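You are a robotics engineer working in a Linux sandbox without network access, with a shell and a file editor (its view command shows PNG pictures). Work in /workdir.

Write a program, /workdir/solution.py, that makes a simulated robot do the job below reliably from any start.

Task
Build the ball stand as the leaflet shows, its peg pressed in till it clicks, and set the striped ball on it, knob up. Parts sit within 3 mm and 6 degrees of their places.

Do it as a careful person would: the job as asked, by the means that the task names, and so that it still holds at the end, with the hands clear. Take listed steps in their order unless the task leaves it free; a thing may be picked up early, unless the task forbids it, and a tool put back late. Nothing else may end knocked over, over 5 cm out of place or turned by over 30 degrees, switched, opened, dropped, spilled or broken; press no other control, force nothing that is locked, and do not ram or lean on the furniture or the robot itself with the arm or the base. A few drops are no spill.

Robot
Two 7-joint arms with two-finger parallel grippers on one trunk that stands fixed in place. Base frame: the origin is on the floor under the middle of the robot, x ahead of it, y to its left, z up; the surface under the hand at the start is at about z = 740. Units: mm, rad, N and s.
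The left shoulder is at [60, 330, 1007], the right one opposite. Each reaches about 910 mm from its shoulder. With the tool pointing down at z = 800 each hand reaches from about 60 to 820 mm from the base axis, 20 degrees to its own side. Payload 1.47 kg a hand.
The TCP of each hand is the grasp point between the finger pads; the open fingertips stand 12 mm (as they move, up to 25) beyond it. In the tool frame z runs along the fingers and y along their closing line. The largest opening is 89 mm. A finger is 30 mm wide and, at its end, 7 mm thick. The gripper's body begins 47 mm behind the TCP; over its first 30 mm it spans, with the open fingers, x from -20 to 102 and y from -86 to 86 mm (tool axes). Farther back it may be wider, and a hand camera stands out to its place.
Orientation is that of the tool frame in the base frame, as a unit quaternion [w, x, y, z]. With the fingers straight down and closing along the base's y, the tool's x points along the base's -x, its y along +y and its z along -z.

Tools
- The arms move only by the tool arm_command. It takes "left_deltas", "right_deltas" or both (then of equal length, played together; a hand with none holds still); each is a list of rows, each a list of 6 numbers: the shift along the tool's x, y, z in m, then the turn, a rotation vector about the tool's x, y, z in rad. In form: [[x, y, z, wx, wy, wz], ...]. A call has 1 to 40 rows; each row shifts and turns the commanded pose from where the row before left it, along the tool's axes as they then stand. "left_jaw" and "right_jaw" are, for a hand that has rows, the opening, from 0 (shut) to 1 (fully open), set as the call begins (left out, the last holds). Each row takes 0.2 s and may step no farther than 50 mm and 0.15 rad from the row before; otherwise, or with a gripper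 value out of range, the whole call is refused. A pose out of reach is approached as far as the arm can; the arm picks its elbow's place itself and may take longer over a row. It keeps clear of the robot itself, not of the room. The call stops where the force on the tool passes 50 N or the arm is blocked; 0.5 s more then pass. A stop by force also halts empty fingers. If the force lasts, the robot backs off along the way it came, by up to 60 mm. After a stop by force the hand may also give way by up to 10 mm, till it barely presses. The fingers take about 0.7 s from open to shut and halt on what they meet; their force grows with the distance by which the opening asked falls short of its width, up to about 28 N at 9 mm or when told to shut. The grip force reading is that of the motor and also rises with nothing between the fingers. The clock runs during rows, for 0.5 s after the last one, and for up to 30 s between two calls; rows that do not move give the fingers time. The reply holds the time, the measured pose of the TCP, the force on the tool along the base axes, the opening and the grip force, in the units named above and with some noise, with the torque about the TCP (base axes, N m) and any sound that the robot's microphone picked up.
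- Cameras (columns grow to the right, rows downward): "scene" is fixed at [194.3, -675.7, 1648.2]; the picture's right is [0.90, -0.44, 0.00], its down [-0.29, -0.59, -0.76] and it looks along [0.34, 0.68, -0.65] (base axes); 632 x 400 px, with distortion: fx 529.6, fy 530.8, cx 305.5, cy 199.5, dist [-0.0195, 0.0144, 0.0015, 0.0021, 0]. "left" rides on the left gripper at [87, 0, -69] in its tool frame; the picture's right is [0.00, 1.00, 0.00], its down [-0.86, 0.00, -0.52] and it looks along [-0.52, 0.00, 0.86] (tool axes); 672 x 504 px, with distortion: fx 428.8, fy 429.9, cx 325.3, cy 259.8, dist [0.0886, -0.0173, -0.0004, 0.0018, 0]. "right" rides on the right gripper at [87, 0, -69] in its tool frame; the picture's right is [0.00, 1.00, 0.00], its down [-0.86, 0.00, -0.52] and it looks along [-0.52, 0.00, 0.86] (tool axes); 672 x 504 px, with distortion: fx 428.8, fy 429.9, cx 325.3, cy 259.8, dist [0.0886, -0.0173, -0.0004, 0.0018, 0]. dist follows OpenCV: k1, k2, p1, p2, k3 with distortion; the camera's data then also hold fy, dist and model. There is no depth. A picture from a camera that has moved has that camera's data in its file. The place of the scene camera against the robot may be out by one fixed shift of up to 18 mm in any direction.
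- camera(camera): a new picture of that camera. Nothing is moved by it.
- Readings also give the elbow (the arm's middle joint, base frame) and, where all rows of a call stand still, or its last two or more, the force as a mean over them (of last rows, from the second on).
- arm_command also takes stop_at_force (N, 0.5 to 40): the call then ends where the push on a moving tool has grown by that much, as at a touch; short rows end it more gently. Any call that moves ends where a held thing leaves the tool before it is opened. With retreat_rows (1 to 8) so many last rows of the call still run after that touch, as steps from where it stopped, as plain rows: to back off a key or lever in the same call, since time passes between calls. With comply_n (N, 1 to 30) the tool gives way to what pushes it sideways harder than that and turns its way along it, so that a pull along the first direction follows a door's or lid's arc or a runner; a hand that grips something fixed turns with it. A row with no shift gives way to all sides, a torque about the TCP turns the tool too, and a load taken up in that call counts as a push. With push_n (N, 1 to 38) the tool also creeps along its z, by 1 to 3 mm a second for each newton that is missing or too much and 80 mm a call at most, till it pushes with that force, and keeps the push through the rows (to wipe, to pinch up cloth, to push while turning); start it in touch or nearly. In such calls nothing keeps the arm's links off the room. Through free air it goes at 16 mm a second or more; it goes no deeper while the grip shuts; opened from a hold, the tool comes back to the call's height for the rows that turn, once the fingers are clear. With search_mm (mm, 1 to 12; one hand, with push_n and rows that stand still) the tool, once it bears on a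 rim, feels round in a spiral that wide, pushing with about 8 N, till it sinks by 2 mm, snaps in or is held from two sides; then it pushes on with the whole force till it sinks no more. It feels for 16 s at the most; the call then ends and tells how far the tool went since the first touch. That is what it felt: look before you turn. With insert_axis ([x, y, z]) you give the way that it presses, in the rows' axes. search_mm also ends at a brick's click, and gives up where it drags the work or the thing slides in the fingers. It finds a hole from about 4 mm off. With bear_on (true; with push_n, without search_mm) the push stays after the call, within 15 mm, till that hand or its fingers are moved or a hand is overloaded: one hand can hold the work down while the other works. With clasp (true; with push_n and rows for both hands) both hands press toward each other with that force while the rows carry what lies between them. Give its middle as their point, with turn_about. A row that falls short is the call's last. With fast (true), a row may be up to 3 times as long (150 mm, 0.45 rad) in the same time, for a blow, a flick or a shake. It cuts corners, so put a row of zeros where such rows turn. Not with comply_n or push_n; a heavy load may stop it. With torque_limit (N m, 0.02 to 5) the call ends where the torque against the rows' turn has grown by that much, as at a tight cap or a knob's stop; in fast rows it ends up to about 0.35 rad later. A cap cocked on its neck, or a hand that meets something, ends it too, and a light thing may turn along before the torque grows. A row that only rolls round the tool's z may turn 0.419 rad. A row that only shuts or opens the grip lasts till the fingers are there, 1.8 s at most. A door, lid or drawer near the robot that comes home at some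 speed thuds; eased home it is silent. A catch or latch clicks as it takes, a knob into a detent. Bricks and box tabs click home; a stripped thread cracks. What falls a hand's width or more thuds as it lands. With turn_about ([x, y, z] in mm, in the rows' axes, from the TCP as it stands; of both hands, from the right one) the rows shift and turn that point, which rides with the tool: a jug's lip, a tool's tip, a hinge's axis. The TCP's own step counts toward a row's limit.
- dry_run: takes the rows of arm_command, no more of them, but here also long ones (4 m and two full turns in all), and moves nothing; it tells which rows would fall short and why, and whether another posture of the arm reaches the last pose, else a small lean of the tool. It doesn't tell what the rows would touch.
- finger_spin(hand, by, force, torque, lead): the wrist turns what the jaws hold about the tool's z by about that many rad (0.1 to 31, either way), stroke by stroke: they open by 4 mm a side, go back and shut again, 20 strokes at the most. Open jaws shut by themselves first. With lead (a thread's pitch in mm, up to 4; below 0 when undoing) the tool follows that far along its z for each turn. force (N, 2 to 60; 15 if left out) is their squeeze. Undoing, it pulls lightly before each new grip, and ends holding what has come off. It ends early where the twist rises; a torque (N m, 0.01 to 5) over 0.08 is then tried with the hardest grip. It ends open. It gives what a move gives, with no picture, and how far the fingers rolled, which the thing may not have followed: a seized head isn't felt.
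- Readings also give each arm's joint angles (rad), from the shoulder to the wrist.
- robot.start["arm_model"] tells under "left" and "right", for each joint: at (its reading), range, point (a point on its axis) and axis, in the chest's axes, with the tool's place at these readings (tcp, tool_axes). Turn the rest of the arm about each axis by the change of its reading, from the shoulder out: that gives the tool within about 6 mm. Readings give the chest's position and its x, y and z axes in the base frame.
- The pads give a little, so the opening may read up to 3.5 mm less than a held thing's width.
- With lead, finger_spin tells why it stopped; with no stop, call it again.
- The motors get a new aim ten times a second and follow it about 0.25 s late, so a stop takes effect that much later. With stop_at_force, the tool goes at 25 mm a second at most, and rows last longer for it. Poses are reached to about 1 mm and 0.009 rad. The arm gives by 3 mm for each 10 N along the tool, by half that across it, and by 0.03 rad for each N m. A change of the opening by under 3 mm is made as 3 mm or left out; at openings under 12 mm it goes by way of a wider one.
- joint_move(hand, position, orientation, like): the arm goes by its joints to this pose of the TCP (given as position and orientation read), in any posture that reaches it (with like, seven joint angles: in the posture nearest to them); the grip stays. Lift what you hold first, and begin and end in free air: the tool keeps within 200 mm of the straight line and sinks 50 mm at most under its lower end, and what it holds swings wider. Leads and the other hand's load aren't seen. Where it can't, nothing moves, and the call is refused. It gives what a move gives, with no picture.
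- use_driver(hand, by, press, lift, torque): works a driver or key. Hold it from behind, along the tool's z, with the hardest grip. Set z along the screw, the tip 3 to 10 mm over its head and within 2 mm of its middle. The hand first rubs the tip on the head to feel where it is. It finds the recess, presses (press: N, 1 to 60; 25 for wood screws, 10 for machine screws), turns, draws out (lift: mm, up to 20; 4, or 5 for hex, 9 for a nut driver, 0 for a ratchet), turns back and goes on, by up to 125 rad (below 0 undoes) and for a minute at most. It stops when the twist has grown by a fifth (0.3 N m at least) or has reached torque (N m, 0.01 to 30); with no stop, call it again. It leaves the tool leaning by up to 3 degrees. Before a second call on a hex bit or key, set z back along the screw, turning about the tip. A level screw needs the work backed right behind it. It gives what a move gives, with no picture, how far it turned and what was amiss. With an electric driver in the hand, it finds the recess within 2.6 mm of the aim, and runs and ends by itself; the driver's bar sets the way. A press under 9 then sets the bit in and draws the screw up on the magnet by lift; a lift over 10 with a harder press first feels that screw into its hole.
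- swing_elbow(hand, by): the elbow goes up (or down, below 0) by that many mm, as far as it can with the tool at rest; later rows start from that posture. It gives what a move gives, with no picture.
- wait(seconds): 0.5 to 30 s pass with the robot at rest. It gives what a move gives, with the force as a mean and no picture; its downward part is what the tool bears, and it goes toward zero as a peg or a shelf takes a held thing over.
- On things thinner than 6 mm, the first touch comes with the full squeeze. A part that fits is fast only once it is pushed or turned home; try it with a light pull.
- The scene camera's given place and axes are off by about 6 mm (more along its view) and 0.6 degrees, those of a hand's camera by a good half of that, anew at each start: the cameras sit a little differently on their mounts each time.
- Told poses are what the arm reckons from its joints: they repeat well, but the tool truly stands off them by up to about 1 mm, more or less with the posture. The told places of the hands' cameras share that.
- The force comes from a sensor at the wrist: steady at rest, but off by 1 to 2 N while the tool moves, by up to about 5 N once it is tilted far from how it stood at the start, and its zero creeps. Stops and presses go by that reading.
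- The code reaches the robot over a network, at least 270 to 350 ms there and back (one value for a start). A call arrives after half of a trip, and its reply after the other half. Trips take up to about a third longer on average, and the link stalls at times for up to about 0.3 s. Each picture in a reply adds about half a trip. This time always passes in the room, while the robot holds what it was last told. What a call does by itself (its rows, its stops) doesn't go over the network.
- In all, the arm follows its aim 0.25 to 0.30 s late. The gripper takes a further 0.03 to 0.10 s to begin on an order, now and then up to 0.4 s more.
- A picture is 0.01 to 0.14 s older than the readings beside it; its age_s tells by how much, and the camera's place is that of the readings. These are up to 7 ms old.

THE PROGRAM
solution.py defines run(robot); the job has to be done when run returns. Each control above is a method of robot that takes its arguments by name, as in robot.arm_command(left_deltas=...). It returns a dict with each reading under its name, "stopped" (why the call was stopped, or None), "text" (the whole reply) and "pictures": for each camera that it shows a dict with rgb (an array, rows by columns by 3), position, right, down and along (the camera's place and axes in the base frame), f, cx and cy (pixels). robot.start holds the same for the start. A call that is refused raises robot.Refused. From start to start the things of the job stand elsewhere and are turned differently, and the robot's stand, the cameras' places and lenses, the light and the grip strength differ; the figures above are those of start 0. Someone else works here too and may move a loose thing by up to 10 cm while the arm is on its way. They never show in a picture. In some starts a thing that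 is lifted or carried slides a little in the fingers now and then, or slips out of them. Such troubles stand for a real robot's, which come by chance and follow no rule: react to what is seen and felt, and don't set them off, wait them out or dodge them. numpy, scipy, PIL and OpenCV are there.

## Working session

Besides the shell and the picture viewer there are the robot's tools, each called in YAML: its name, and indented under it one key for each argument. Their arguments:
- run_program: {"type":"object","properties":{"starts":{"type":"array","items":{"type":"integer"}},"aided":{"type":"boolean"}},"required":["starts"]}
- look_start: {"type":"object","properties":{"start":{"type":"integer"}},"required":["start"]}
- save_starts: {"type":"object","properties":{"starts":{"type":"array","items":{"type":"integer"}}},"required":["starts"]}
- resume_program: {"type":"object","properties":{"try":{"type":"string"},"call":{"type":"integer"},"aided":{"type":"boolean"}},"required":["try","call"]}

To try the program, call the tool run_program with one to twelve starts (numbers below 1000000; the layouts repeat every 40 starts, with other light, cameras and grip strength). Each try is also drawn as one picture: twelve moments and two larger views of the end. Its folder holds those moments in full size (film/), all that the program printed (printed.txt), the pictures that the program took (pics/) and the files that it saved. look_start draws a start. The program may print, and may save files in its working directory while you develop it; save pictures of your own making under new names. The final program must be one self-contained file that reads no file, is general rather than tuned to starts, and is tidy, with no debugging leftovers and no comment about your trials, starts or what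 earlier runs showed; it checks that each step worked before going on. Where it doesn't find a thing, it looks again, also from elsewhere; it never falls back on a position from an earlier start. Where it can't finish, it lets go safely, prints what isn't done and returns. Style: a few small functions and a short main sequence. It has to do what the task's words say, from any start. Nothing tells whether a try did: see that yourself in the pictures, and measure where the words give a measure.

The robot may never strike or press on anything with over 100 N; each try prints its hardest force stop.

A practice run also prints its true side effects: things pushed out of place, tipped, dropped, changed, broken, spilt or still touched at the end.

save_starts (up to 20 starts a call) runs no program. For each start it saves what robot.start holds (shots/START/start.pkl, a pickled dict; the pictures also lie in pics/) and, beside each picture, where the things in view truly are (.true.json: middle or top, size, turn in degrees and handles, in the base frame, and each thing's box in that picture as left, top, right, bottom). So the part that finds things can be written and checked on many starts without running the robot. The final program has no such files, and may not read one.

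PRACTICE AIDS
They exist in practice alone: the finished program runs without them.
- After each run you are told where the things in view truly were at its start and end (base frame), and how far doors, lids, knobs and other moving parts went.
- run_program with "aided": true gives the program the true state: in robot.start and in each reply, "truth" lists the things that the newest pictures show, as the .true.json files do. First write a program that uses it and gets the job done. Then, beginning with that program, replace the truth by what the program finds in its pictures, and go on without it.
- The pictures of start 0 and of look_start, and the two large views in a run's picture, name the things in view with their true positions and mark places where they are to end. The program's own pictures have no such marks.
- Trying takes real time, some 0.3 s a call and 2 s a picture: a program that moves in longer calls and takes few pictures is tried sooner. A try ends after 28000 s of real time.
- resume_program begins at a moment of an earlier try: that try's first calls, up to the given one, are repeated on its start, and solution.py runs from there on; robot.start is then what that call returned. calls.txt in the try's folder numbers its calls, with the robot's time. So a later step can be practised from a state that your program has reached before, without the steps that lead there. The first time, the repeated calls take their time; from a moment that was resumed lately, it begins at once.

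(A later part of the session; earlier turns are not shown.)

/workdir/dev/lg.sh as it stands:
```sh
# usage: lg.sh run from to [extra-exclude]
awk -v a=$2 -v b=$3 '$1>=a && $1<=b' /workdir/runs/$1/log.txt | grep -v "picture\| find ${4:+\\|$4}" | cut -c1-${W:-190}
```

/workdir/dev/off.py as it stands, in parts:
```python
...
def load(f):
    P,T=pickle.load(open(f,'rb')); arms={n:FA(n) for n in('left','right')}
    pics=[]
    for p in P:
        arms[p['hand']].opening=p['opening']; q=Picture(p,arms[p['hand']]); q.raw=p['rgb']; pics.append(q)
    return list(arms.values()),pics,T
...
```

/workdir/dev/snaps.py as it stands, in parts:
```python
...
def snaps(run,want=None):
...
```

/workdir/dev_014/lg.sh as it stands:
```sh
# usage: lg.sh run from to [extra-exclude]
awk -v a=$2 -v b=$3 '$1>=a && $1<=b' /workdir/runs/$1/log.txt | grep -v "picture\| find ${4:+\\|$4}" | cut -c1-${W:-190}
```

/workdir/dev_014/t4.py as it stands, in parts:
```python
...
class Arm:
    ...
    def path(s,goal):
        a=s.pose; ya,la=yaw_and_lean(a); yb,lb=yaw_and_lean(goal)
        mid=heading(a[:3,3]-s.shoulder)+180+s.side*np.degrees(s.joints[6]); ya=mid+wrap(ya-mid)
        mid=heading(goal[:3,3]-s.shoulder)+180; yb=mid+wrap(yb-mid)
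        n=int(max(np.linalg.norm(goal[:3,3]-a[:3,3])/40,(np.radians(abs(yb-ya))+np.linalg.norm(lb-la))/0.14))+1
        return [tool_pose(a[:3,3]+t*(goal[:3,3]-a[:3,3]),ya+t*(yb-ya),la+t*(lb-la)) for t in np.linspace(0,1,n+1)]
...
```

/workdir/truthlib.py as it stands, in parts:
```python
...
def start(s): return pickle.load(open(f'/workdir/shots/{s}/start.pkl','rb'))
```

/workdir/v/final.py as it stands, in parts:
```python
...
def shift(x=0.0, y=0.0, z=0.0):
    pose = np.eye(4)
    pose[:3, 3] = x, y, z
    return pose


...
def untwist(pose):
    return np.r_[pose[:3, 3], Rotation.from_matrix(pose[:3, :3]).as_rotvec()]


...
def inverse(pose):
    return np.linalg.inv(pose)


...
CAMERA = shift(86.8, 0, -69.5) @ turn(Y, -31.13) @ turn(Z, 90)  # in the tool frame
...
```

run_program:
  starts: [90,91,43,52,55,57,59,60,61,62,64,65]
  aided: true

```text
start 90: the program ran to its end; ended at 1917 s after 777 calls; force stops 0; side effects: none; picture: runs/019_start90/film.png
truly, at the start (base frame, mm): lower rail middle [520.0, 206.0, 752.0], turned -28.0 degrees; cross rail middle [548.0, 69.0, 752.0], turned -83.0 degrees; slotted post middle [717.0, 172.0, 782.0], turned 15.0 degrees; slotted post middle [504.0, 306.0, 782.0], turned -81.0 degrees; slotted post middle [629.0, 124.0, 782.0], turned -120.0 degrees; slotted post middle [678.0, 257.0, 782.0], turned 3.0 degrees; top ring middle [802.0, -61.0, 745.0], turned -1.0 degrees; striped ball middle [707.0, -135.0, 801.0], turned -162.0 degrees; locking peg middle [466.0, -8.0, 748.0], turned -6.0 degrees; peg block middle [575.0, -105.0, 752.0], turned -90.0 degrees; cork ring middle [625.0, -265.0, 747.0], turned -90.0 degrees
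truly, at the end (base frame, mm): lower rail middle [382.0, 129.0, 752.0], turned 46.0 degrees; cross rail middle [383.0, 129.0, 752.0], turned -44.0 degrees; slotted post middle [344.0, 166.0, 782.0], turned -45.0 degrees; slotted post middle [422.0, 91.0, 782.0], turned -44.0 degrees; slotted post middle [421.0, 167.0, 782.0], turned -134.0 degrees; slotted post middle [345.0, 90.0, 782.0], turned 46.0 degrees; locking peg middle [382.0, 129.0, 762.0], turned -18.0 degrees; cork ring middle [625.0, -265.0, 747.0], turned -90.0 degrees
Setback: the fingers did not close on the top ring.
Setback: the fingers did not close on the top ring.
Setback: the top ring is not where it should be.
Setback: the top ring has slid in the fingers.
Setback: not found: top ring.
Setback: not found: top ring.
Setback: not found: top ring.
Setback: not found: top ring.
Setback: not found: top ring.
Not done: top ring, ball

start 91: the program ran to its end; ended at 811 s after 358 calls; force stops 0; side effects: none; picture: runs/019_start91/film.png
truly, at the start (base frame, mm): lower rail middle [548.0, 120.0, 752.0], turned -165.0 degrees; cross rail middle [607.0, -9.0, 752.0], turned 15.0 degrees; slotted post middle [570.0, 48.0, 782.0], turned 3.0 degrees; slotted post middle [450.0, 263.0, 782.0], turned -122.0 degrees; slotted post middle [668.0, 70.0, 782.0], turned -82.0 degrees; slotted post middle [676.0, 232.0, 782.0], turned -18.0 degrees; top ring middle [711.0, -161.0, 745.0], turned -63.0 degrees; striped ball middle [628.0, -359.0, 809.0], turned -103.0 degrees; locking peg middle [435.0, -167.0, 748.0], turned 22.0 degrees; peg block middle [525.0, -155.0, 752.0], turned -90.0 degrees; cork ring middle [628.0, -359.0, 747.0], turned -103.0 degrees
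truly, at the end (base frame, mm): lower rail middle [393.0, 30.0, 752.0], turned 135.0 degrees; cross rail middle [393.0, 30.0, 752.0], turned -135.0 degrees; slotted post middle [355.0, -8.0, 782.0], turned -135.0 degrees; slotted post middle [431.0, -8.0, 782.0], turned -45.0 degrees; slotted post middle [354.0, 68.0, 782.0], turned -45.0 degrees; top ring middle [393.0, 31.0, 819.0], turned -135.0 degrees; striped ball middle [393.0, 31.0, 869.0], turned -40.0 degrees; cork ring middle [628.0, -359.0, 747.0], turned -103.0 degrees; peg block middle [525.0, -155.0, 752.0], turned -90.0 degrees
The stand is built and the ball sits on it.

start 43: the program ran to its end; ended at 1171 s after 562 calls; force stops 0; side effects: none; picture: runs/019_start43/film.png
truly, at the start (base frame, mm): lower rail middle [439.0, 30.0, 752.0], turned -13.0 degrees; cross rail middle [558.0, 333.0, 752.0], turned -17.0 degrees; slotted post middle [557.0, 178.0, 782.0], turned 11.0 degrees; slotted post middle [459.0, 144.0, 782.0], turned -92.0 degrees; slotted post middle [520.0, 208.0, 782.0], turned -78.0 degrees; slotted post middle [518.0, 143.0, 782.0], turned -25.0 degrees; top ring middle [703.0, -203.0, 745.0], turned 177.0 degrees; striped ball middle [410.0, -238.0, 801.0], turned -162.0 degrees; locking peg middle [683.0, -47.0, 748.0], turned 43.0 degrees; peg block middle [525.0, -155.0, 752.0], turned -90.0 degrees; cork ring middle [575.0, -315.0, 747.0], turned -90.0 degrees
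truly, at the end (base frame, mm): lower rail middle [412.0, -14.0, 752.0], turned -45.0 degrees; cross rail middle [412.0, -14.0, 752.0], turned 45.0 degrees; slotted post middle [451.0, 25.0, 782.0], turned 45.0 degrees; slotted post middle [374.0, 25.0, 782.0], turned -45.0 degrees; slotted post middle [451.0, -52.0, 782.0], turned -45.0 degrees; top ring middle [413.0, -15.0, 819.0], turned -135.0 degrees; striped ball middle [413.0, -15.0, 869.0], turned -148.0 degrees; peg block middle [525.0, -155.0, 752.0], turned -90.0 degrees
Setback: the peg is not where it should be.
Setback: the post is not where it should be.
The stand is built and the ball sits on it.

start 52: the program ran to its end; ended at 760 s after 352 calls; force stops 0; side effects: none; picture: runs/019_start52/film.png
truly, at the start (base frame, mm): lower rail middle [515.0, 29.0, 752.0], turned -100.0 degrees; cross rail middle [654.0, -17.0, 752.0], turned -139.0 degrees; slotted post middle [519.0, 208.0, 782.0], turned 10.0 degrees; slotted post middle [590.0, 167.0, 782.0], turned -92.0 degrees; slotted post middle [601.0, 106.0, 782.0], turned -98.0 degrees; slotted post middle [535.0, 271.0, 782.0], turned 12.0 degrees; top ring middle [726.0, -198.0, 745.0], turned -9.0 degrees; striped ball middle [461.0, -310.0, 809.0], turned -93.0 degrees; locking peg middle [424.0, 9.0, 748.0], turned 8.0 degrees; peg block middle [525.0, -155.0, 752.0], turned -90.0 degrees; cork ring middle [461.0, -310.0, 747.0], turned -93.0 degrees
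truly, at the end (base frame, mm): lower rail middle [381.0, 147.0, 752.0], turned 45.0 degrees; cross rail middle [382.0, 147.0, 752.0], turned -45.0 degrees; slotted post middle [419.0, 186.0, 782.0], turned 45.0 degrees; slotted post middle [343.0, 185.0, 782.0], turned -45.0 degrees; top ring middle [382.0, 148.0, 819.0], turned 45.0 degrees; striped ball middle [382.0, 148.0, 869.0], turned -63.0 degrees; cork ring middle [461.0, -310.0, 747.0], turned -93.0 degrees; peg block middle [525.0, -155.0, 752.0], turned -90.0 degrees
Setback: the post slipped out of the fingers.
The stand is built and the ball sits on it.

start 55: the program ran to its end; ended at 699 s after 323 calls; force stops 0; side effects: none; picture: runs/019_start55/film.png
truly, at the start (base frame, mm): lower rail middle [639.0, 366.0, 752.0], turned -145.0 degrees; cross rail middle [690.0, 192.0, 752.0], turned 76.0 degrees; slotted post middle [463.0, 91.0, 782.0], turned 7.0 degrees; slotted post middle [459.0, 151.0, 782.0], turned -110.0 degrees; slotted post middle [623.0, 196.0, 782.0], turned -78.0 degrees; slotted post middle [576.0, 169.0, 782.0], turned 13.0 degrees; top ring middle [694.0, -198.0, 745.0], turned -99.0 degrees; striped ball middle [671.0, -60.0, 801.0], turned 99.0 degrees; locking peg middle [393.0, 85.0, 748.0], turned -35.0 degrees; peg block middle [525.0, -155.0, 752.0], turned -90.0 degrees; cork ring middle [575.0, -315.0, 747.0], turned -90.0 degrees
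truly, at the end (base frame, mm): lower rail middle [383.0, -70.0, 752.0], turned 45.0 degrees; cross rail middle [383.0, -70.0, 752.0], turned 135.0 degrees; slotted post middle [422.0, -108.0, 782.0], turned -45.0 degrees; slotted post middle [345.0, -32.0, 782.0], turned -45.0 degrees; slotted post middle [421.0, -32.0, 782.0], turned 45.0 degrees; top ring middle [384.0, -70.0, 819.0], turned -45.0 degrees; peg block middle [525.0, -155.0, 752.0], turned -90.0 degrees
The stand is built and the ball sits on it.

start 57: the program ran to its end; ended at 1029 s after 434 calls; force stops 0; side effects: none; picture: runs/019_start57/film.png
truly, at the start (base frame, mm): lower rail middle [389.0, 76.0, 752.0], turned 116.0 degrees; cross rail middle [388.0, -125.0, 752.0], turned -91.0 degrees; slotted post middle [531.0, 68.0, 782.0], turned -6.0 degrees; slotted post middle [594.0, 271.0, 782.0], turned -63.0 degrees; slotted post middle [586.0, 117.0, 782.0], turned -76.0 degrees; slotted post middle [638.0, 283.0, 782.0], turned -6.0 degrees; top ring middle [723.0, -121.0, 745.0], turned 108.0 degrees; striped ball middle [573.0, -348.0, 809.0], turned -81.0 degrees; locking peg middle [540.0, -19.0, 748.0], turned 40.0 degrees; peg block middle [525.0, -155.0, 752.0], turned -90.0 degrees; cork ring middle [573.0, -348.0, 747.0], turned -81.0 degrees; leaflet middle [786.0, 217.0, 873.0], turned -95.0 degrees
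truly, at the end (base frame, mm): lower rail middle [382.0, 119.0, 752.0], turned -135.0 degrees; cross rail middle [382.0, 119.0, 752.0], turned -45.0 degrees; slotted post middle [420.0, 158.0, 782.0], turned 45.0 degrees; slotted post middle [344.0, 157.0, 782.0], turned -44.0 degrees; top ring middle [383.0, 119.0, 819.0], turned 136.0 degrees; striped ball middle [383.0, 119.0, 869.0], turned -22.0 degrees; cork ring middle [573.0, -348.0, 747.0], turned -81.0 degrees; peg block middle [525.0, -155.0, 752.0], turned -90.0 degrees
Setback: the peg is not where it should be.
Setback: the post is not where it should be.
The stand is built and the ball sits on it.

start 59: the program ran to its end; ended at 645 s after 295 calls; force stops 0; side effects: none; picture: runs/019_start59/film.png
truly, at the start (base frame, mm): lower rail middle [521.0, 136.0, 752.0], turned -179.0 degrees; cross rail middle [633.0, -39.0, 752.0], turned 89.0 degrees; slotted post middle [593.0, 69.0, 782.0], turned -28.0 degrees; slotted post middle [579.0, 225.0, 782.0], turned -70.0 degrees; slotted post middle [523.0, 181.0, 782.0], turned -110.0 degrees; slotted post middle [620.0, 189.0, 782.0], turned 4.0 degrees; top ring middle [799.0, -233.0, 745.0], turned 127.0 degrees; striped ball middle [401.0, -293.0, 801.0], turned 99.0 degrees; locking peg middle [487.0, 58.0, 748.0], turned -180.0 degrees; peg block middle [525.0, -155.0, 752.0], turned -90.0 degrees; cork ring middle [575.0, -315.0, 747.0], turned -90.0 degrees
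truly, at the end (base frame, mm): lower rail middle [379.0, -58.0, 752.0], turned 44.0 degrees; cross rail middle [379.0, -58.0, 752.0], turned -46.0 degrees; slotted post middle [341.0, -19.0, 782.0], turned -46.0 degrees; slotted post middle [417.0, -97.0, 782.0], turned -46.0 degrees; slotted post middle [339.0, -96.0, 782.0], turned 44.0 degrees; slotted post middle [417.0, -20.0, 782.0], turned 44.0 degrees; top ring middle [379.0, -57.0, 819.0], turned 134.0 degrees; striped ball middle [379.0, -57.0, 869.0], turned 114.0 degrees; peg block middle [525.0, -155.0, 752.0], turned -90.0 degrees
The stand is built and the ball sits on it.

start 60: the program ran to its end; ended at 777 s after 347 calls; force stops 0; side effects: none; picture: runs/019_start60/film.png
truly, at the start (base frame, mm): lower rail middle [592.0, 87.0, 752.0], turned -151.0 degrees; cross rail middle [675.0, 358.0, 752.0], turned -57.0 degrees; slotted post middle [435.0, 71.0, 782.0], turned -37.0 degrees; slotted post middle [559.0, 239.0, 782.0], turned -101.0 degrees; slotted post middle [685.0, 184.0, 782.0], turned -97.0 degrees; slotted post middle [547.0, 201.0, 782.0], turned 1.0 degrees; top ring middle [777.0, -188.0, 745.0], turned -41.0 degrees; striped ball middle [643.0, -99.0, 801.0], turned -163.0 degrees; locking peg middle [538.0, -33.0, 748.0], turned -152.0 degrees; peg block middle [525.0, -155.0, 752.0], turned -90.0 degrees; cork ring middle [575.0, -315.0, 747.0], turned -90.0 degrees
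truly, at the end (base frame, mm): cross rail middle [380.0, -68.0, 752.0], turned -45.0 degrees; slotted post middle [419.0, -107.0, 782.0], turned 135.0 degrees; cork ring middle [575.0, -315.0, 747.0], turned -90.0 degrees; peg block middle [525.0, -155.0, 752.0], turned -90.0 degrees
Setback: the post slipped out of the fingers.
The stand is built and the ball sits on it.

start 61: the program ran to its end; ended at 673 s after 324 calls; force stops 0; side effects: none; picture: runs/019_start61/film.png
truly, at the start (base frame, mm): lower rail middle [524.0, -28.0, 752.0], turned 116.0 degrees; cross rail middle [707.0, 220.0, 752.0], turned 83.0 degrees; slotted post middle [467.0, 201.0, 782.0], turned 28.0 degrees; slotted post middle [597.0, 278.0, 782.0], turned -88.0 degrees; slotted post middle [564.0, 135.0, 782.0], turned -90.0 degrees; slotted post middle [566.0, 211.0, 782.0], turned -12.0 degrees; top ring middle [742.0, -125.0, 745.0], turned 51.0 degrees; striped ball middle [545.0, -359.0, 809.0], turned -99.0 degrees; locking peg middle [383.0, -43.0, 748.0], turned -152.0 degrees; peg block middle [525.0, -155.0, 752.0], turned -90.0 degrees; cork ring middle [545.0, -359.0, 747.0], turned -99.0 degrees
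truly, at the end (base frame, mm): lower rail middle [531.0, -1.0, 752.0], turned -135.0 degrees; cross rail middle [531.0, -1.0, 752.0], turned 136.0 degrees; slotted post middle [570.0, -39.0, 782.0], turned -44.0 degrees; slotted post middle [570.0, 37.0, 782.0], turned 45.0 degrees; slotted post middle [493.0, 37.0, 782.0], turned -44.0 degrees; slotted post middle [493.0, -40.0, 782.0], turned 45.0 degrees; top ring middle [532.0, -1.0, 819.0], turned -45.0 degrees; striped ball middle [532.0, -1.0, 869.0], turned -54.0 degrees; locking peg middle [531.0, -1.0, 762.0], turned 69.0 degrees; cork ring middle [545.0, -359.0, 747.0], turned -99.0 degrees; peg block middle [525.0, -155.0, 752.0], turned -90.0 degrees
The stand is built and the ball sits on it.

start 62: the program ran to its end; ended at 2960 s after 1134 calls; force stops 0; side effects: none; picture: runs/019_start62/film.png
truly, at the start (base frame, mm): lower rail middle [620.0, -94.0, 752.0], turned 1.0 degrees; cross rail middle [661.0, 116.0, 752.0], turned -170.0 degrees; slotted post middle [536.0, 156.0, 782.0], turned 30.0 degrees; slotted post middle [706.0, 234.0, 782.0], turned -89.0 degrees; slotted post middle [618.0, 187.0, 782.0], turned -78.0 degrees; slotted post middle [526.0, 227.0, 782.0], turned -35.0 degrees; top ring middle [737.0, -231.0, 745.0], turned 138.0 degrees; striped ball middle [534.0, -13.0, 801.0], turned 180.0 degrees; locking peg middle [631.0, -46.0, 748.0], turned 133.0 degrees; peg block middle [525.0, -155.0, 752.0], turned -90.0 degrees; cork ring middle [575.0, -315.0, 747.0], turned -90.0 degrees
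truly, at the end (base frame, mm): lower rail middle [381.0, 111.0, 752.0], turned 45.0 degrees; cross rail middle [381.0, 111.0, 752.0], turned -45.0 degrees; slotted post middle [562.0, 70.0, 782.0], turned 0.0 degrees; slotted post middle [706.0, 234.0, 782.0], turned -89.0 degrees; slotted post middle [618.0, 187.0, 782.0], turned -78.0 degrees; slotted post middle [382.0, -151.0, 782.0], turned 0.0 degrees; top ring middle [737.0, -231.0, 745.0], turned 138.0 degrees; striped ball middle [575.0, -315.0, 809.0], turned 12.0 degrees; locking peg middle [428.0, 38.0, 748.0], turned -102.0 degrees; cork ring middle [575.0, -315.0, 747.0], turned -90.0 degrees; peg block middle [525.0, -155.0, 752.0], turned -90.0 degrees
Setback: the fingers did not close on the peg.
Setback: the peg slipped out of the fingers.
Setback: the fingers did not close on the peg.
Setback: the peg slipped out of the fingers.
Setback: the fingers did not close on the peg.
Setback: the fingers did not close on the peg.
Setback: the fingers did not close on the peg.
Setback: the fingers did not close on the peg.
Setback: the fingers did not close on the peg.
Setback: the peg slipped out of the fingers.
Setback: the ball slipped out of the fingers.
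Setback: no grasp brings the peg to its place as things lie.
Setback: no grasp brings the peg to its place as things lie.
Setback: no grasp brings the peg to its place as things lie.
Setback: no grasp brings the peg to its place as things lie.
Setback: no grasp brings the peg to its place as things lie.
Setback: no grasp brings the peg to its place as things lie.
Setback: no grasp brings the peg to its place as things lie.
Setback: no grasp brings the peg to its place as things lie.
Setback: no grasp brings the peg to its place as things lie.
Not done: peg, post, post, post, post, top ring, ball

start 64: the program ran to its end; ended at 860 s after 376 calls; force stops 1, the hardest at 50 N; side effects: none; picture: runs/019_start64/film.png
truly, at the start (base frame, mm): lower rail middle [671.0, -23.0, 752.0], turned 79.0 degrees; cross rail middle [486.0, -117.0, 752.0], turned -92.0 degrees; slotted post middle [598.0, 51.0, 782.0], turned -11.0 degrees; slotted post middle [518.0, 18.0, 782.0], turned -90.0 degrees; slotted post middle [614.0, 101.0, 782.0], turned -98.0 degrees; slotted post middle [663.0, 151.0, 782.0], turned -1.0 degrees; top ring middle [707.0, -194.0, 745.0], turned -89.0 degrees; striped ball middle [671.0, -355.0, 809.0], turned -125.0 degrees; locking peg middle [605.0, -12.0, 748.0], turned 39.0 degrees; peg block middle [525.0, -255.0, 752.0], turned -90.0 degrees; cork ring middle [671.0, -355.0, 747.0], turned -125.0 degrees
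truly, at the end (base frame, mm): lower rail middle [382.0, 101.0, 752.0], turned 46.0 degrees; cross rail middle [381.0, 100.0, 752.0], turned -45.0 degrees; slotted post middle [419.0, 140.0, 782.0], turned 46.0 degrees; slotted post middle [343.0, 138.0, 782.0], turned -44.0 degrees; slotted post middle [344.0, 62.0, 782.0], turned 46.0 degrees; slotted post middle [420.0, 62.0, 782.0], turned -44.0 degrees; top ring middle [381.0, 100.0, 819.0], turned -44.0 degrees; striped ball middle [381.0, 100.0, 869.0], turned -64.0 degrees; locking peg middle [382.0, 101.0, 762.0], turned 128.0 degrees; peg block middle [525.0, -255.0, 752.0], turned -90.0 degrees; cork ring middle [671.0, -355.0, 747.0], turned -125.0 degrees
Setback: the lower rail is not where it should be.
The stand is built and the ball sits on it.

start 65: the program ran to its end; ended at 653 s after 301 calls; force stops 0; side effects: none; picture: runs/019_start65/film.png
truly, at the start (base frame, mm): lower rail middle [443.0, -27.0, 752.0], turned 95.0 degrees; cross rail middle [419.0, 222.0, 752.0], turned -175.0 degrees; slotted post middle [592.0, 66.0, 782.0], turned 39.0 degrees; slotted post middle [590.0, 128.0, 782.0], turned -77.0 degrees; slotted post middle [702.0, 189.0, 782.0], turned -129.0 degrees; slotted post middle [540.0, 284.0, 782.0], turned 9.0 degrees; top ring middle [769.0, -82.0, 745.0], turned 54.0 degrees; striped ball middle [576.0, -28.0, 801.0], turned -73.0 degrees; locking peg middle [469.0, 134.0, 748.0], turned 139.0 degrees; peg block middle [525.0, -155.0, 752.0], turned -90.0 degrees; cork ring middle [575.0, -315.0, 747.0], turned -90.0 degrees
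truly, at the end (base frame, mm): lower rail middle [384.0, -1.0, 752.0], turned 134.0 degrees; cross rail middle [384.0, -1.0, 752.0], turned -135.0 degrees; slotted post middle [423.0, 37.0, 782.0], turned 45.0 degrees; slotted post middle [422.0, -40.0, 782.0], turned -46.0 degrees; slotted post middle [346.0, -39.0, 782.0], turned 45.0 degrees; slotted post middle [346.0, 38.0, 782.0], turned -46.0 degrees; top ring middle [384.0, 0.0, 819.0], turned 44.0 degrees; striped ball middle [384.0, 0.0, 869.0], turned -58.0 degrees; cork ring middle [575.0, -315.0, 747.0], turned -90.0 degrees; peg block middle [525.0, -155.0, 752.0], turned -90.0 degrees
The stand is built and the ball sits on it.
```

```bash
cd /workdir; awk '/MOVE top ring/{f=1} f' runs/019_start90/log.txt | grep 'top ring\|TROUBLE\|open [3-9]\.\|open [12][0-9]\.[0-9] 2\|hold' | grep -v 'adopt\|find\|on stand\|still' | head -34 | cut -c1-175
```

```text
 934 MOVE top ring right stop cost 14.7 [801. -61. 740.] tilt 0 lean 30 -> [ 380. -100.  740.] tilt 0 lean 30
 939 track ['top ring'] 0.95 [-0.    0.1  -0.    0.    0.    0.02] | vs truth [-0.8 -0.2 -0. ] yaw -0.0 tilt 0.0/0.0
 942 track ['top ring'] 0.89 [-0.06 -0.2  -0.    0.    0.   -0.03] | vs truth [-0.9 -0.4 -0. ] yaw -0.0 tilt 0.0/0.0
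 946 track ['top ring'] 0.9 [ 0.08 -0.05  0.   -0.    0.    0.  ] | vs truth [-0.8 -0.4 -0. ] yaw -0.0 tilt 0.0/0.0
 951 TROUBLE the fingers did not close on the top ring
1045 THING top ring [800.89 -62.34 740.  ] yaw -1.5 tilt 0.0 new | vs truth [-1.1  0.7  0. ] yaw -0.5 tilt 0.0/0.0
1059 MOVE top ring right stop cost 15.7 [801. -62. 740.] tilt 0 lean 30 -> [ 380. -100.  740.] tilt 0 lean 30
1065 track ['top ring'] 0.95 [ 0.34 -0.11 -0.    0.    0.    0.06] | vs truth [-0.8  0.5  0. ] yaw -0.4 tilt 0.0/0.0
1068 track ['top ring'] 0.88 [-0.16 -0.14 -0.    0.    0.   -0.03] | vs truth [-0.9  0.4 -0. ] yaw -0.5 tilt 0.0/0.0
1072 track ['top ring'] 0.92 [ 0.13  0.12  0.   -0.    0.   -0.01] | vs truth [-0.8  0.5 -0. ] yaw -0.5 tilt 0.0/0.0
1076 TROUBLE the fingers did not close on the top ring
1186 THING top ring [799.82 -63.01 740.  ] yaw -2.5 tilt 0.0 new | vs truth [-0.2 -0.   0. ] yaw 0.5 tilt 0.0/0.0
1203 MOVE top ring right stop cost 16.7 [800. -63. 740.] tilt 0 lean 30 -> [ 380. -100.  740.] tilt 0 lean 30
1209 track ['top ring'] 0.96 [ 0.06 -0.   -0.    0.    0.    0.04] | vs truth [-0.1 -0.  -0. ] yaw 0.5 tilt 0.0/0.0
1212 track ['top ring'] 0.93 [ 0.02  0.09 -0.    0.    0.   -0.03] | vs truth [-0.1  0.1 -0. ] yaw 0.5 tilt 0.0/0.0
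1216 track ['top ring'] 0.06 [-0.63  0.11 -0.   -0.    0.    1.44] | vs truth [-27.7  56.2  -0. ] yaw 1.9 tilt 0.0/0.0
1221 TROUBLE the top ring is not where it should be
1312 THING top ring [ 826.43 -119.02  740.  ] yaw -2.8 tilt 0.0 new | vs truth [-0.6 -0.  -0. ] yaw 0.2 tilt 0.0/0.0
1327 MOVE top ring right stop cost 13.7 [ 826. -119.  740.] tilt 0 lean 20 -> [ 380. -100.  740.] tilt 0 lean 20
1332 track ['top ring'] 0.95 [-0.04  0.17 -0.    0.    0.    0.03] | vs truth [-0.5 -0.2 -0. ] yaw 0.3 tilt 0.0/0.0
1335 track ['top ring'] 0.95 [-0.12 -0.19  0.    0.    0.    0.03] | vs truth [-0.4  0.  -0. ] yaw 0.3 tilt 0.0/0.0
1340 track ['top ring'] 0.83 [ 0.   -0.27  0.01 -0.   -0.   -0.07] | vs truth [-0.4  0.3  0. ] yaw 0.2 tilt 0.0/0.0
1345 track ['top ring'] 0.84 [-2.78 -0.83 -0.   -0.    0.02 -1.44] | vs truth [-0.7  0.3  0.6] yaw -0.2 tilt 0.6/0.0
1345 track ['top ring'] 0.87 [ 0.05 -0.17 -0.22  0.24  0.07 -0.  ] | vs truth [-0.7  0.5  0.3] yaw -0.2 tilt 0.4/0.0
1345 hold [-0.27 -0.39  1.35 -0.74 -0.54  1.26]
1357 LOST top ring time_s: 943.7
1360 TROUBLE the top ring has slid in the fingers
1545 TROUBLE not found: top ring
1718 TROUBLE not found: top ring
1893 TROUBLE not found: top ring
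2074 TROUBLE not found: top ring
2254 TROUBLE not found: top ring
```

```bash
cd /workdir; grep -n 'stopped' runs/019_start64/log.txt | grep -v touch | cut -c1-330; n=$(grep -n 'stopped' runs/019_start64/log.txt | grep -v touch | head -1 | cut -d: -f1); sed -n "$((n-4)),$((n+3))p" runs/019_start64/log.txt | cut -c1-170; grep 'MOVE\|TROUBLE' runs/019_start62/log.txt | head -24 | cut -c1-140
```

```text
354: 926   call l 471.9 [383.   98.7 803.6] err [ -0.4  -2.7 -26.6  -0.1  -0.1   0.3] F [0.2, 0.9, 0.2] open 0.0 18.9 28 stopped in row 16 (left hand): the force on the tool passed its limit at 50 N (the readings are from after the stop) ['heard: snap', 'stops so far: 1, the hardest at 50 N']
 917   call l 464.0 [380.   99.4 865.3] err [ 0.6 -0.9 -1.6 -0.1 -0.2  0.2] F [0.9, 0.7, -0.8] open 0.0 18.8   
 919 picture 62
 920 track ['lower rail', 'cross rail', 'peg'] 0.83 [-0.29  1.27 -0.   -0.    0.    0.01] | vs truth [ 0.7 -0.4 -0. ] yaw -0.5 tilt 0.0/0.0
 922   call l 467.9 [381.1  99.  825. ] err [ 0.3 -0.9 -1.3 -0.1 -0.1  0.3] F [0.8, 0.8, -0.7] open 0.0 18.4 15  
 926   call l 471.9 [383.   98.7 803.6] err [ -0.4  -2.7 -26.6  -0.1  -0.1   0.3] F [0.2, 0.9, 0.2] open 0.0 18.9 28 stopped in row 16 (left hand): the force on the tool 
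 926 PRESS -0.12
 928   call l 473.4 [382.6  98.3 863.2] err [0.5 0.1 0.4 0.1 0.1 0. ] F [0.7, 0.5, -0.7] open 0.0 18.7   ['stops so far: 1, the hardest at 50 N']
 929 picture 63
 455 MOVE lower rail right final cost 1.2 [619. -94. 740.] tilt 0 lean 10 -> [380. 110. 740.] tilt 0 lean 10
 521 MOVE cross rail right final cost 7.6 [660. 116. 740.] tilt 0 lean 20 -> [380. 110. 740.] tilt 0 lean 20
 586 MOVE peg right stop cost 1.4 [642. -59. 748.] tilt 90 lean 0 -> [390. -23. 748.] tilt 90 lean 0
 602 TROUBLE the fingers did not close on the peg
 743 MOVE peg right stop cost 1.8 [652. -49. 748.] tilt 90 lean 0 -> [390. -23. 748.] tilt 90 lean 0
 762 TROUBLE the peg slipped out of the fingers
 914 MOVE peg right stop cost 2.9 [653. -48. 748.] tilt 90 lean 0 -> [390. -23. 748.] tilt 90 lean 0
 930 TROUBLE the fingers did not close on the peg
1079 MOVE peg right stop cost 3.5 [664. -38. 748.] tilt 90 lean 0 -> [390. -23. 748.] tilt 90 lean 0
1098 TROUBLE the peg slipped out of the fingers
1253 MOVE peg left stop cost 3.2 [676. -27. 748.] tilt 90 lean 10 -> [407. -40. 748.] tilt 90 lean 10
1291 MOVE peg right final cost 15.7 [407. -40. 748.] tilt 90 lean 50 -> [379. 110. 754.] tilt 0 lean 40
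1310 TROUBLE the fingers did not close on the peg
1410 MOVE peg right final cost 15.7 [416. -39. 748.] tilt 90 lean 50 -> [379. 110. 754.] tilt 0 lean 40
1441 TROUBLE the fingers did not close on the peg
1563 MOVE peg left stop cost 10.5 [484. -22. 748.] tilt 90 lean 10 -> [407. -40. 748.] tilt 90 lean 10
1599 MOVE peg right final cost 16.0 [409. -41. 748.] tilt 90 lean 60 -> [379. 110. 754.] tilt 0 lean 30
1616 TROUBLE the fingers did not close on the peg
1701 MOVE peg right final cost 16.0 [415. -42. 748.] tilt 90 lean 60 -> [379. 110. 754.] tilt 0 lean 30
1727 TROUBLE the fingers did not close on the peg
1829 MOVE peg left stop cost 2.9 [386. -46. 748.] tilt 90 lean 10 -> [400. -33. 748.] tilt 90 lean 10
1866 MOVE peg right final cost 16.2 [400. -34. 748.] tilt 90 lean 50 -> [379. 110. 754.] tilt 0 lean 40
1881 TROUBLE the fingers did not close on the peg
1965 MOVE peg left final cost 16.7 [427. -47. 748.] tilt 90 lean 50 -> [379. 110. 754.] tilt 0 lean 40
```

```bash
cd /workdir; W=170 sh dev/lg.sh 019_start62 586 602; W=170 sh dev/lg.sh 019_start62 752 762; W=170 sh dev/lg.sh 019_start62 1296 1310; grep 'mount\|THING peg' runs/019_start62/log.txt | head -8 | cut -c1-150
```

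```text
 586 MOVE peg right stop cost 1.4 [642. -59. 748.] tilt 90 lean 0 -> [390. -23. 748.] tilt 90 lean 0
 588   call r 234.2 [624.4 -35.9 848.7] err [-0.3 -2.8 -0.6 -0.   0.1  0. ] F [0.6, 0.7, 0.1] open 31.7 0.1   
 590 track ['peg'] 0.84 [-0.    0.65 -0.26 -0.06 -0.    0.  ] | vs truth [-0.4  0.3  0. ] yaw 4.0 tilt 90.0/91.0
 592   call r 237.3 [623.3 -38.1 813.2] err [ 0.3  0.2 -0.   0.1  0.1 -0.1] F [0.2, 0.4, -0.2] open 31.7 0.1 8  
 593 track ['peg'] 0.87 [-0.   -0.15  0.16 -0.09 -0.    0.  ] | vs truth [-0.6  0.3  0. ] yaw 3.4 tilt 90.0/91.0
 595   call r 240.6 [622.7 -37.5 774.5] err [-0.4  0.1 -0.4 -0.   0.1 -0.2] F [0.3, 0.2, 0.1] open 31.7 0.1 8  
 596   call r 242.0 [623.7 -37.9 768.3] err [ 0.6 -0.4 -0.2 -0.   0.1 -0.2] F [0.2, 0.2, 0.2] open 31.7 0.0 8  
 597 track ['peg'] 0.73 [-0.    0.1   0.07  0.27 -0.   -0.  ] | vs truth [-0.6  0.3  0. ] yaw 2.9 tilt 90.0/91.0
 599   call r 245.1 [625.5 -36.9 773.6] err [ 0.6 -2.3 -5.6  0.4  0.2 -0.2] F [0.0, 0.5, 7.6] open 0.0 21.9   
 601   call r 247.6 [625.5 -37.  773.4] err [ 0.1  0.1  0.2  0.4  0.2 -0.2] F [0.6, 0.4, 0.0] open 32.0 0.0   
 602   call r 249.3 [622.5 -38.3 847.7] err [-0.9  2.6  5.7  0.2  0.2 -0. ] F [0.3, 0.9, -0.3] open 32.0 0.1   
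 602 TROUBLE the fingers did not close on the peg
 752   call r 374.6 [633.1 -27.9 773.9] err [-0.4 -0.7  0.2 -0.3 -0.1 -0.2] F [-0.3, 0.5, -0.2] open 31.7 0.1 8  
 753   call r 375.9 [632.7 -28.3 768.2] err [-0.4 -0.1 -0.1 -0.3 -0.1 -0.2] F [-0.1, 0.5, 0.1] open 31.7 0.2 8  
 754 track ['peg'] 0.76 [ 0.   -0.07  0.12 -0.22  0.   -0.  ] | vs truth [-0.7 -0.4  0. ] yaw -0.3 tilt 90.0/91.0
 756   call r 378.6 [632.8 -28.2 768.5] err [-0.3 -0.2 -0.3 -0.1 -0.2  0.3] F [-0.1, 0.5, 0.6] open 14.3 27.8   
 758 track ['peg'] 0.64 [ 0.    0.04 -0.02 -0.    0.   -0.  ] | vs truth [-0.7 -0.4  0. ] yaw 0.1 tilt 90.0/91.0
 758 track ['peg'] 0.64 [ 0.   -0.   -0.   -0.01  0.   -0.  ] | vs truth [-0.7 -0.4  0. ] yaw 0.1 tilt 90.0/91.0
 758 hold [ 0.29  0.04  0.22 -0.    0.21 -0.01]
 759 LOST peg time_s: 380.4
 760   call r 382.6 [632.8 -28.  797.5] err [ 0.  -0.1 -0.1  0.   0.1  0. ] F [-0.2, 0.6, 0.1] open 32.0 0.1   
 762   call r 384.3 [633.3 -28.5 877.5] err [ 0.4  0.2 -0.  -0.  -0.  -0. ] F [0.2, 0.5, -0.2] open 32.0 0.0   
 762 TROUBLE the peg slipped out of the fingers
1297   call r 818.1 [312.  -39.3 819.9] err [ 3.2 -1.1  4.9  0.  -0.  -0. ] F [-0.2, 0.3, 0.6] open 32.5 0.1   
1298 track ['peg'] 0.75 [-0.   -0.87 -0.86 -0.01 -0.   -0.  ] | vs truth [-0.5 -0.1 -0. ] yaw 0.6 tilt 90.0/91.0
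1300   call r 821.1 [334.2 -41.6 797.8] err [-0.   0.5  0.4 -0.1 -0.1 -0. ] F [-0.1, 0.2, 0.4] open 32.5 0.0 8  
1302 track ['peg'] 0.68 [-0.   -0.    0.15  0.06 -0.   -0.  ] | vs truth [-0.7 -0.1 -0. ] yaw 0.4 tilt 90.0/91.0
1304   call r 824.4 [364.5 -41.9 772.2] err [-0.   0.7  1.2 -0.1 -0.1  0. ] F [-0.1, 0.5, 0.9] open 32.5 0.0 8  
1304   call r 825.7 [368.1 -41.1 769.1] err [-0.1 -0.1 -0.1 -0.1 -0.1  0. ] F [-0.5, 0.1, 0.4] open 32.5 0.0 8  
1306 track ['peg'] 0.61 [-0.   -0.06 -0.31 -0.32 -0.    0.  ] | vs truth [-0.3 -0.1 -0. ] yaw 0.2 tilt 90.0/91.0
1307   call r 828.6 [368.6 -41.5 769.2] err [ 0.   0.1 -0.1 -0.1 -0.1  0. ] F [-0.2, 0.3, 0.3] open 0.0 19.9   
1309   call r 831.0 [368.6 -41.5 769.2] err [ 0.   0.  -0.1 -0.1 -0.1  0. ] F [-0.4, 0.1, 0.2] open 32.0 0.0   
1310   call r 832.6 [307.4 -41.8 820.5] err [-0.1  0.3  0.1  0.   0.  -0.1] F [-0.4, 0.1, 0.4] open 32.0 0.1   
1310 TROUBLE the fingers did not close on the peg
 258 mount [-4.43  0.77 -0.69 -0.2  -0.15 -0.28]
 258 mount [  1.19   1.79 -15.42  -0.02  -0.12  -0.13]
 436 THING peg [641.63 -58.53 748.01] yaw -42.5 tilt 90.0 new | vs truth [-1. -0.  0.] yaw 4.5 tilt 90.0/91.0
 719 THING peg [652.07 -48.82 748.  ] yaw -47.0 tilt 90.0 new | vs truth [-0.8 -0.5  0. ] yaw -1.0 tilt 90.0/91.0
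 887 THING peg [652.78 -48.11 748.  ] yaw -44.6 tilt 90.0 new | vs truth [-1.  -0.7  0. ] yaw 2.4 tilt 90.0/91.0
1046 THING peg [663.58 -38.43 748.  ] yaw -45.6 tilt 90.0 new | vs truth [-0.4 -0.2  0. ] yaw 5.4 tilt 90.0/91.0
1214 THING peg [676.28 -26.51 748.  ] yaw -47.4 tilt 90.0 new | vs truth [-0.6 -0.2  0. ] yaw -0.4 tilt 90.0/91.0
1409 THING peg [416.3  -38.51 748.  ] yaw 6.5 tilt 90.0 new | vs truth [-0.7 -0.3  0. ] yaw 0.5 tilt 90.0/91.0
```

```bash
cd /workdir; W=170 sh dev/lg.sh 019_start90 944 951;  W=170 sh dev/lg.sh 019_start90 1340 1360 adopt; grep 'find top ring' runs/019_start90/log.txt | tail -3 | cut -c1-200; grep 'mount' runs/019_start90/log.txt
```

```text
 944   call r 545.3 [782.  -14.9 775.4] err [-0.2  0.3 -0.1 -0.  -0.2 -0.1] F [-0.5, -0.3, -0.6] open 50.2 0.2 8  
 945   call r 546.7 [785.4 -13.9 770.6] err [ 0.5  0.1 -0.1 -0.  -0.2 -0.1] F [-0.2, -0.3, -0.5] open 50.2 0.0 8  
 946 track ['top ring'] 0.9 [ 0.08 -0.05  0.   -0.    0.    0.  ] | vs truth [-0.8 -0.4 -0. ] yaw -0.0 tilt 0.0/0.0
 948   call r 549.7 [785.5 -14.5 770.3] err [ 0.3  0.3 -0.1 -0.1 -0.1 -0.1] F [-0.3, -0.4, -0.3] open 30.7 27.9   
 950   call r 551.8 [785.5 -14.5 770.3] err [ 0.2  0.2 -0.1 -0.1 -0.1 -0.1] F [-0.2, -0.4, -0.8] open 50.8 0.1   
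 951   call r 553.3 [746.4 -24.4 839.7] err [-0.4  0.2 -0.3 -0.   0.  -0. ] F [-0.3, -0.3, -0.4] open 50.8 0.0   
 951 TROUBLE the fingers did not close on the top ring
1340 track ['top ring'] 0.83 [ 0.   -0.27  0.01 -0.   -0.   -0.07] | vs truth [-0.4  0.3  0. ] yaw 0.2 tilt 0.0/0.0
1343   call r 932.2 [ 839.  -167.4  771.2] err [ 1.3 -0.1 -1.2  0.8  0.5  0.3] F [0.6, -0.1, 2.5] open 31.4 27.5   
1345 track ['top ring'] 0.84 [-2.78 -0.83 -0.   -0.    0.02 -1.44] | vs truth [-0.7  0.3  0.6] yaw -0.2 tilt 0.6/0.0
1345 track ['top ring'] 0.87 [ 0.05 -0.17 -0.22  0.24  0.07 -0.  ] | vs truth [-0.7  0.5  0.3] yaw -0.2 tilt 0.4/0.0
1345 hold [-0.27 -0.39  1.35 -0.74 -0.54  1.26]
1347   call r 934.3 [ 839.3 -166.5  800.5] err [ 0.1 -0.5  0.8 -0.4 -0.3 -0.2] F [-0.3, -0.4, -1.1] open 30.7 27.4   
1353   call r 940.1 [428.4 -87.2 806.2] err [-0.5 -0.4 -0.2 -0.  -0.5  0.1] F [0.3, -0.1, -0.2] open 30.7 27.8   
1357 LOST top ring time_s: 943.7
1359   call r 946.0 [ 675.4 -134.4  929.3] err [-0.5  0.2  0.3 -0.2  0.1 -0. ] F [-0.2, -0.3, -0.2] open 50.8 0.1   
1360   call r 947.7 [ 661.8 -149.  1007.4] err [-0.3 -0.2 -0.6  0.  -0.  -0. ] F [0.0, -0.3, 0.1] open 50.8 0.0   
1360 TROUBLE the top ring has slid in the fingers
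2072 find top ring []
2161 find top ring []
2252 find top ring []
 290 mount [-0.97 -5.4   4.06 -0.02 -0.04 -0.1 ]
 290 mount [ 3.83  1.8  -2.28  0.19  0.05 -0.35]
```

```bash
cd /workdir; sed -n '100,103p' runs/019_start62/calls.txt | cut -c1-400; ls runs/019_start62 runs/019_start62/pics | head -14; for r in runs/01[6-9]_*/; do echo -n "$(basename $r) "; grep mount $r/log.txt | sed 's/.*mount//' | awk '{gsub(/[\[\]]/,""); printf "(%.0f %.0f %.0f) ", $1,$2,$3}'; done | fold -w 200
```

```text
100 254.8 s joint_move
101 256.8 s arm_command
102 257.2 s camera
103 259.9 s arm_command
runs/019_start62:
calls.txt
film
film.png
log.txt
pics
printed.txt
snaps.pkl
solution.py

runs/019_start62/pics:
000_left.json
000_left.png
000_right.json
016_start40 (-1 -0 4) (-3 -2 -5) 016_start42 (2 -2 -3) (0 1 -3) 016_start49 (3 -1 5) (-3 1 3) 016_start53 (-2 -0 5) (0 -2 -3) 016_start56 (0 -4 -3) (1 -1 -1) 016_start58 (0 0 -5) (-0 1 -3) 017_start45
 (3 2 1) (-1 -6 -0) 017_start54 (-2 0 -2) (0 -4 4) 017_start67 (-1 -1 -3) (1 1 2) 017_start71 (-2 -3 -2) (1 3 0) 017_start75 (-1 -5 2) (-1 1 -0) 017_start76 (1 -2 7) (0 -2 3) 017_start78 (-1 -0 -4) (1
 -1 -7) 017_start96 (-1 0 -10) (1 -1 6) 018_start41 (-1 2 -1) (-0 3 -4) 018_start44 (-0 -3 8) (-0 -2 -2) 018_start46 (0 -3 -6) (-1 3 -6) 018_start47 (6 -3 4) (-2 2 -7) 018_start48 (-2 1 1) (2 4 1) 018
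_start50 (3 -4 8) (-0 0 -5) 018_start51 (-1 1 -2) (-1 4 -6) 018_start63 (2 1 -1) (2 1 3) 018_start73 (0 -1 8) (-3 1 1) 018_start74 (-2 -4 4) (-1 -0 4) 018_start77 (2 3 -4) (0 -2 2) 018_start85 (4 -0 8
) (-1 2 -3) 019_start43 (2 -4 1) (-4 0 -3) 019_start52 (3 -0 -7) (1 -3 -0) 019_start55 (3 3 -3) (0 -1 -4) 019_start57 (2 2 4) (2 3 -3) 019_start59 (3 -3 3) (0 1 -4) 019_start60 (-1 -2 -4) (-1 -0 -3) 0
19_start61 (1 3 1) (1 -1 -2) 019_start62 (-4 1 -1) (1 2 -15) 019_start64 (3 -1 4) (2 -2 -5) 019_start65 (1 -0 1) (-0 -2 0) 019_start90 (-1 -5 4) (4 2 -2) 019_start91 (1 2 4) (-1 -3 -12) 
```

save_starts:
  starts: [62,90]

```text
shots/62: start.pkl, pics/000_scene.true.json, pics/000_right.true.json, pics/000_left.true.json
shots/90: start.pkl, pics/000_scene.true.json, pics/000_right.true.json, pics/000_left.true.json
```

```bash
cd /workdir; cat > dev/c1.py <<'E'
import sys,pickle,glob,os
sys.path.insert(0,'/workdir/v'); os.chdir('/workdir/v')
from final import *
np.set_printoptions(suppress=True,precision=2,linewidth=200)
rows=[]
for f in sorted(glob.glob('/workdir/shots/*/start.pkl'),key=lambda f:int(f.split('/')[-2])):
    s=pickle.load(open(f,'rb')); n=int(f.split('/')[-2]); r=[]
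    for h in ('left','right'):
        T=shift(*s[h+'_position']); T[:3,:3]=Rotation.from_quat(np.roll(s[h+'_orientation'],-1)).as_matrix()
        d=s['pictures'][h]; C=shift(*d['position']); C[:3,:3]=Rotation.from_matrix(np.c_[d['right'],d['down'],d['along']]).as_matrix()
        r.append(np.r_[untwist(inverse(T)@C@inverse(CAMERA))*[1,1,1,57.3,57.3,57.3],d['f']])
    rows.append(r)
    if n in (62,90): print(n,r)
a=np.array(rows).reshape(-1,7); print(len(a),a.mean(0),a.std(0),np.abs(a-a.mean(0)).max(0))
E
python dev/c1.py; grep -h 'SEAT\|hold' runs/019_start62/log.txt | head -6 | cut -c1-120; python - <<'E'
import pickle
f=open('/workdir/runs/019_start62/snaps.pkl','rb')
try:
    while True:
        i,d=pickle.load(f)
        if d['tag']!='survey' and i<75: print(i,d['tag'],d['hand'],end='; ')
except EOFError: pass
E
```

```text
62 [array([  0.74,  -0.19,  -0.25,   0.08,  -0.08,  -0.03, 428.8 ]), array([ -3.16,  -0.14,   5.42,   0.06,  -0.05,  -0.07, 428.8 ])]
90 [array([  0.53,   0.85,   0.03,   0.02,   0.02,  -0.03, 428.8 ]), array([  0.32,   0.03,   0.13,  -0.01,   0.02,   0.06, 428.8 ])]
84 [ -0.17  -0.03  -0.02  -0.    -0.01  -0.   428.8 ] [0.56 0.46 0.62 0.06 0.05 0.07 0.  ] [2.99 0.99 5.44 0.16 0.14 0.15 0.  ]
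 489 hold [ 0.56  0.05  0.07 -0.14  0.06 -0.1 ]
 508 SEAT lower rail 0 0.27 [ 0.28  0.12 -0.32  0.04 -0.09  0.33]
 537 hold [-0.05  0.07 -0.28 -0.18 -0.15  0.03]
 558 SEAT cross rail 0 0.31 [ 0.37  0.84 -0.2  -0.09  0.03 -0.13]
 758 hold [ 0.29  0.04  0.22 -0.    0.21 -0.01]
1095 hold [ 0.3  -0.07  0.43  0.   -0.12 -0.  ]
16 hover right; 17 hover right; 18 before right; 19 gripped right; 20 aim right; 21 aim right; 22 after right; 23 hover right; 24 hover right; 25 before right; 26 gripped right; 27 aim right; 28 aim right; 29 after right; 30 hover right; 31 hover right; 32 before right; 49 hover right; 50 hover right; 51 before right; 52 gripped right; 69 hover right; 70 hover right; 71 before right; 
```

```bash
cd /workdir; grep 'THING ball' runs/019_start90/log.txt | tail -7 | cut -c1-120; grep -A14 'LOST top ring' runs/019_start90/log.txt | grep -i 'heard\|stopped\|right_pos\|right_open'; python - <<'E'
import pickle,cv2,numpy as np
f=open('/workdir/runs/019_start90/snaps.pkl','rb'); ims=[]; last=[]
try:
    while True:
        i,d=pickle.load(f)
        if d['tag']=='survey': last.append((i,d['rgb'],d['hand'])); last=last[-32:]
except EOFError: pass
last=sorted({i:(i,r,h) for i,r,h in last}.values(),key=lambda t:t[0])[-16:]
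ims=[cv2.resize(cv2.imdecode(last[k][1],1),None,fx=.6,fy=.6,interpolation=cv2.INTER_AREA) for k in (1,3,4,9,11,15)]
cv2.imwrite('/workdir/v/m.png',np.vstack([np.hstack(ims[:3]),np.hstack(ims[3:])]))
E
```

```text
1718 THING ball [ 706.37 -134.96  788.15] yaw 0.0 tilt 0.0  | vs truth [0.  0.  0.2] yaw -18.0 tilt 0.0/0.0
1799 THING ball [ 706.27 -135.02  788.23] yaw 0.0 tilt 0.1  | vs truth [-0.1 -0.   0.2] yaw -18.0 tilt 0.1/0.0
1893 THING ball [ 706.29 -134.96  788.24] yaw 0.0 tilt 0.1  | vs truth [-0.   0.   0.2] yaw -18.0 tilt 0.1/0.0
1981 THING ball [ 706.43 -134.91  788.22] yaw 0.0 tilt 0.1  | vs truth [0.1 0.1 0.2] yaw -18.0 tilt 0.1/0.0
2074 THING ball [ 706.44 -134.91  788.2 ] yaw 0.0 tilt 0.1  | vs truth [0.1 0.1 0.2] yaw -18.0 tilt 0.1/0.0
2162 THING ball [ 706.46 -135.    788.15] yaw 0.0 tilt 0.1  | vs truth [ 0.1 -0.   0.1] yaw -18.0 tilt 0.1/0.0
2254 THING ball [ 706.44 -134.99  788.17] yaw 0.0 tilt 0.1  | vs truth [0.1 0.  0.2] yaw -18.0 tilt 0.1/0.0
right_position: [675.8, -133.9, 929.6]
right_opening: 0.0
```

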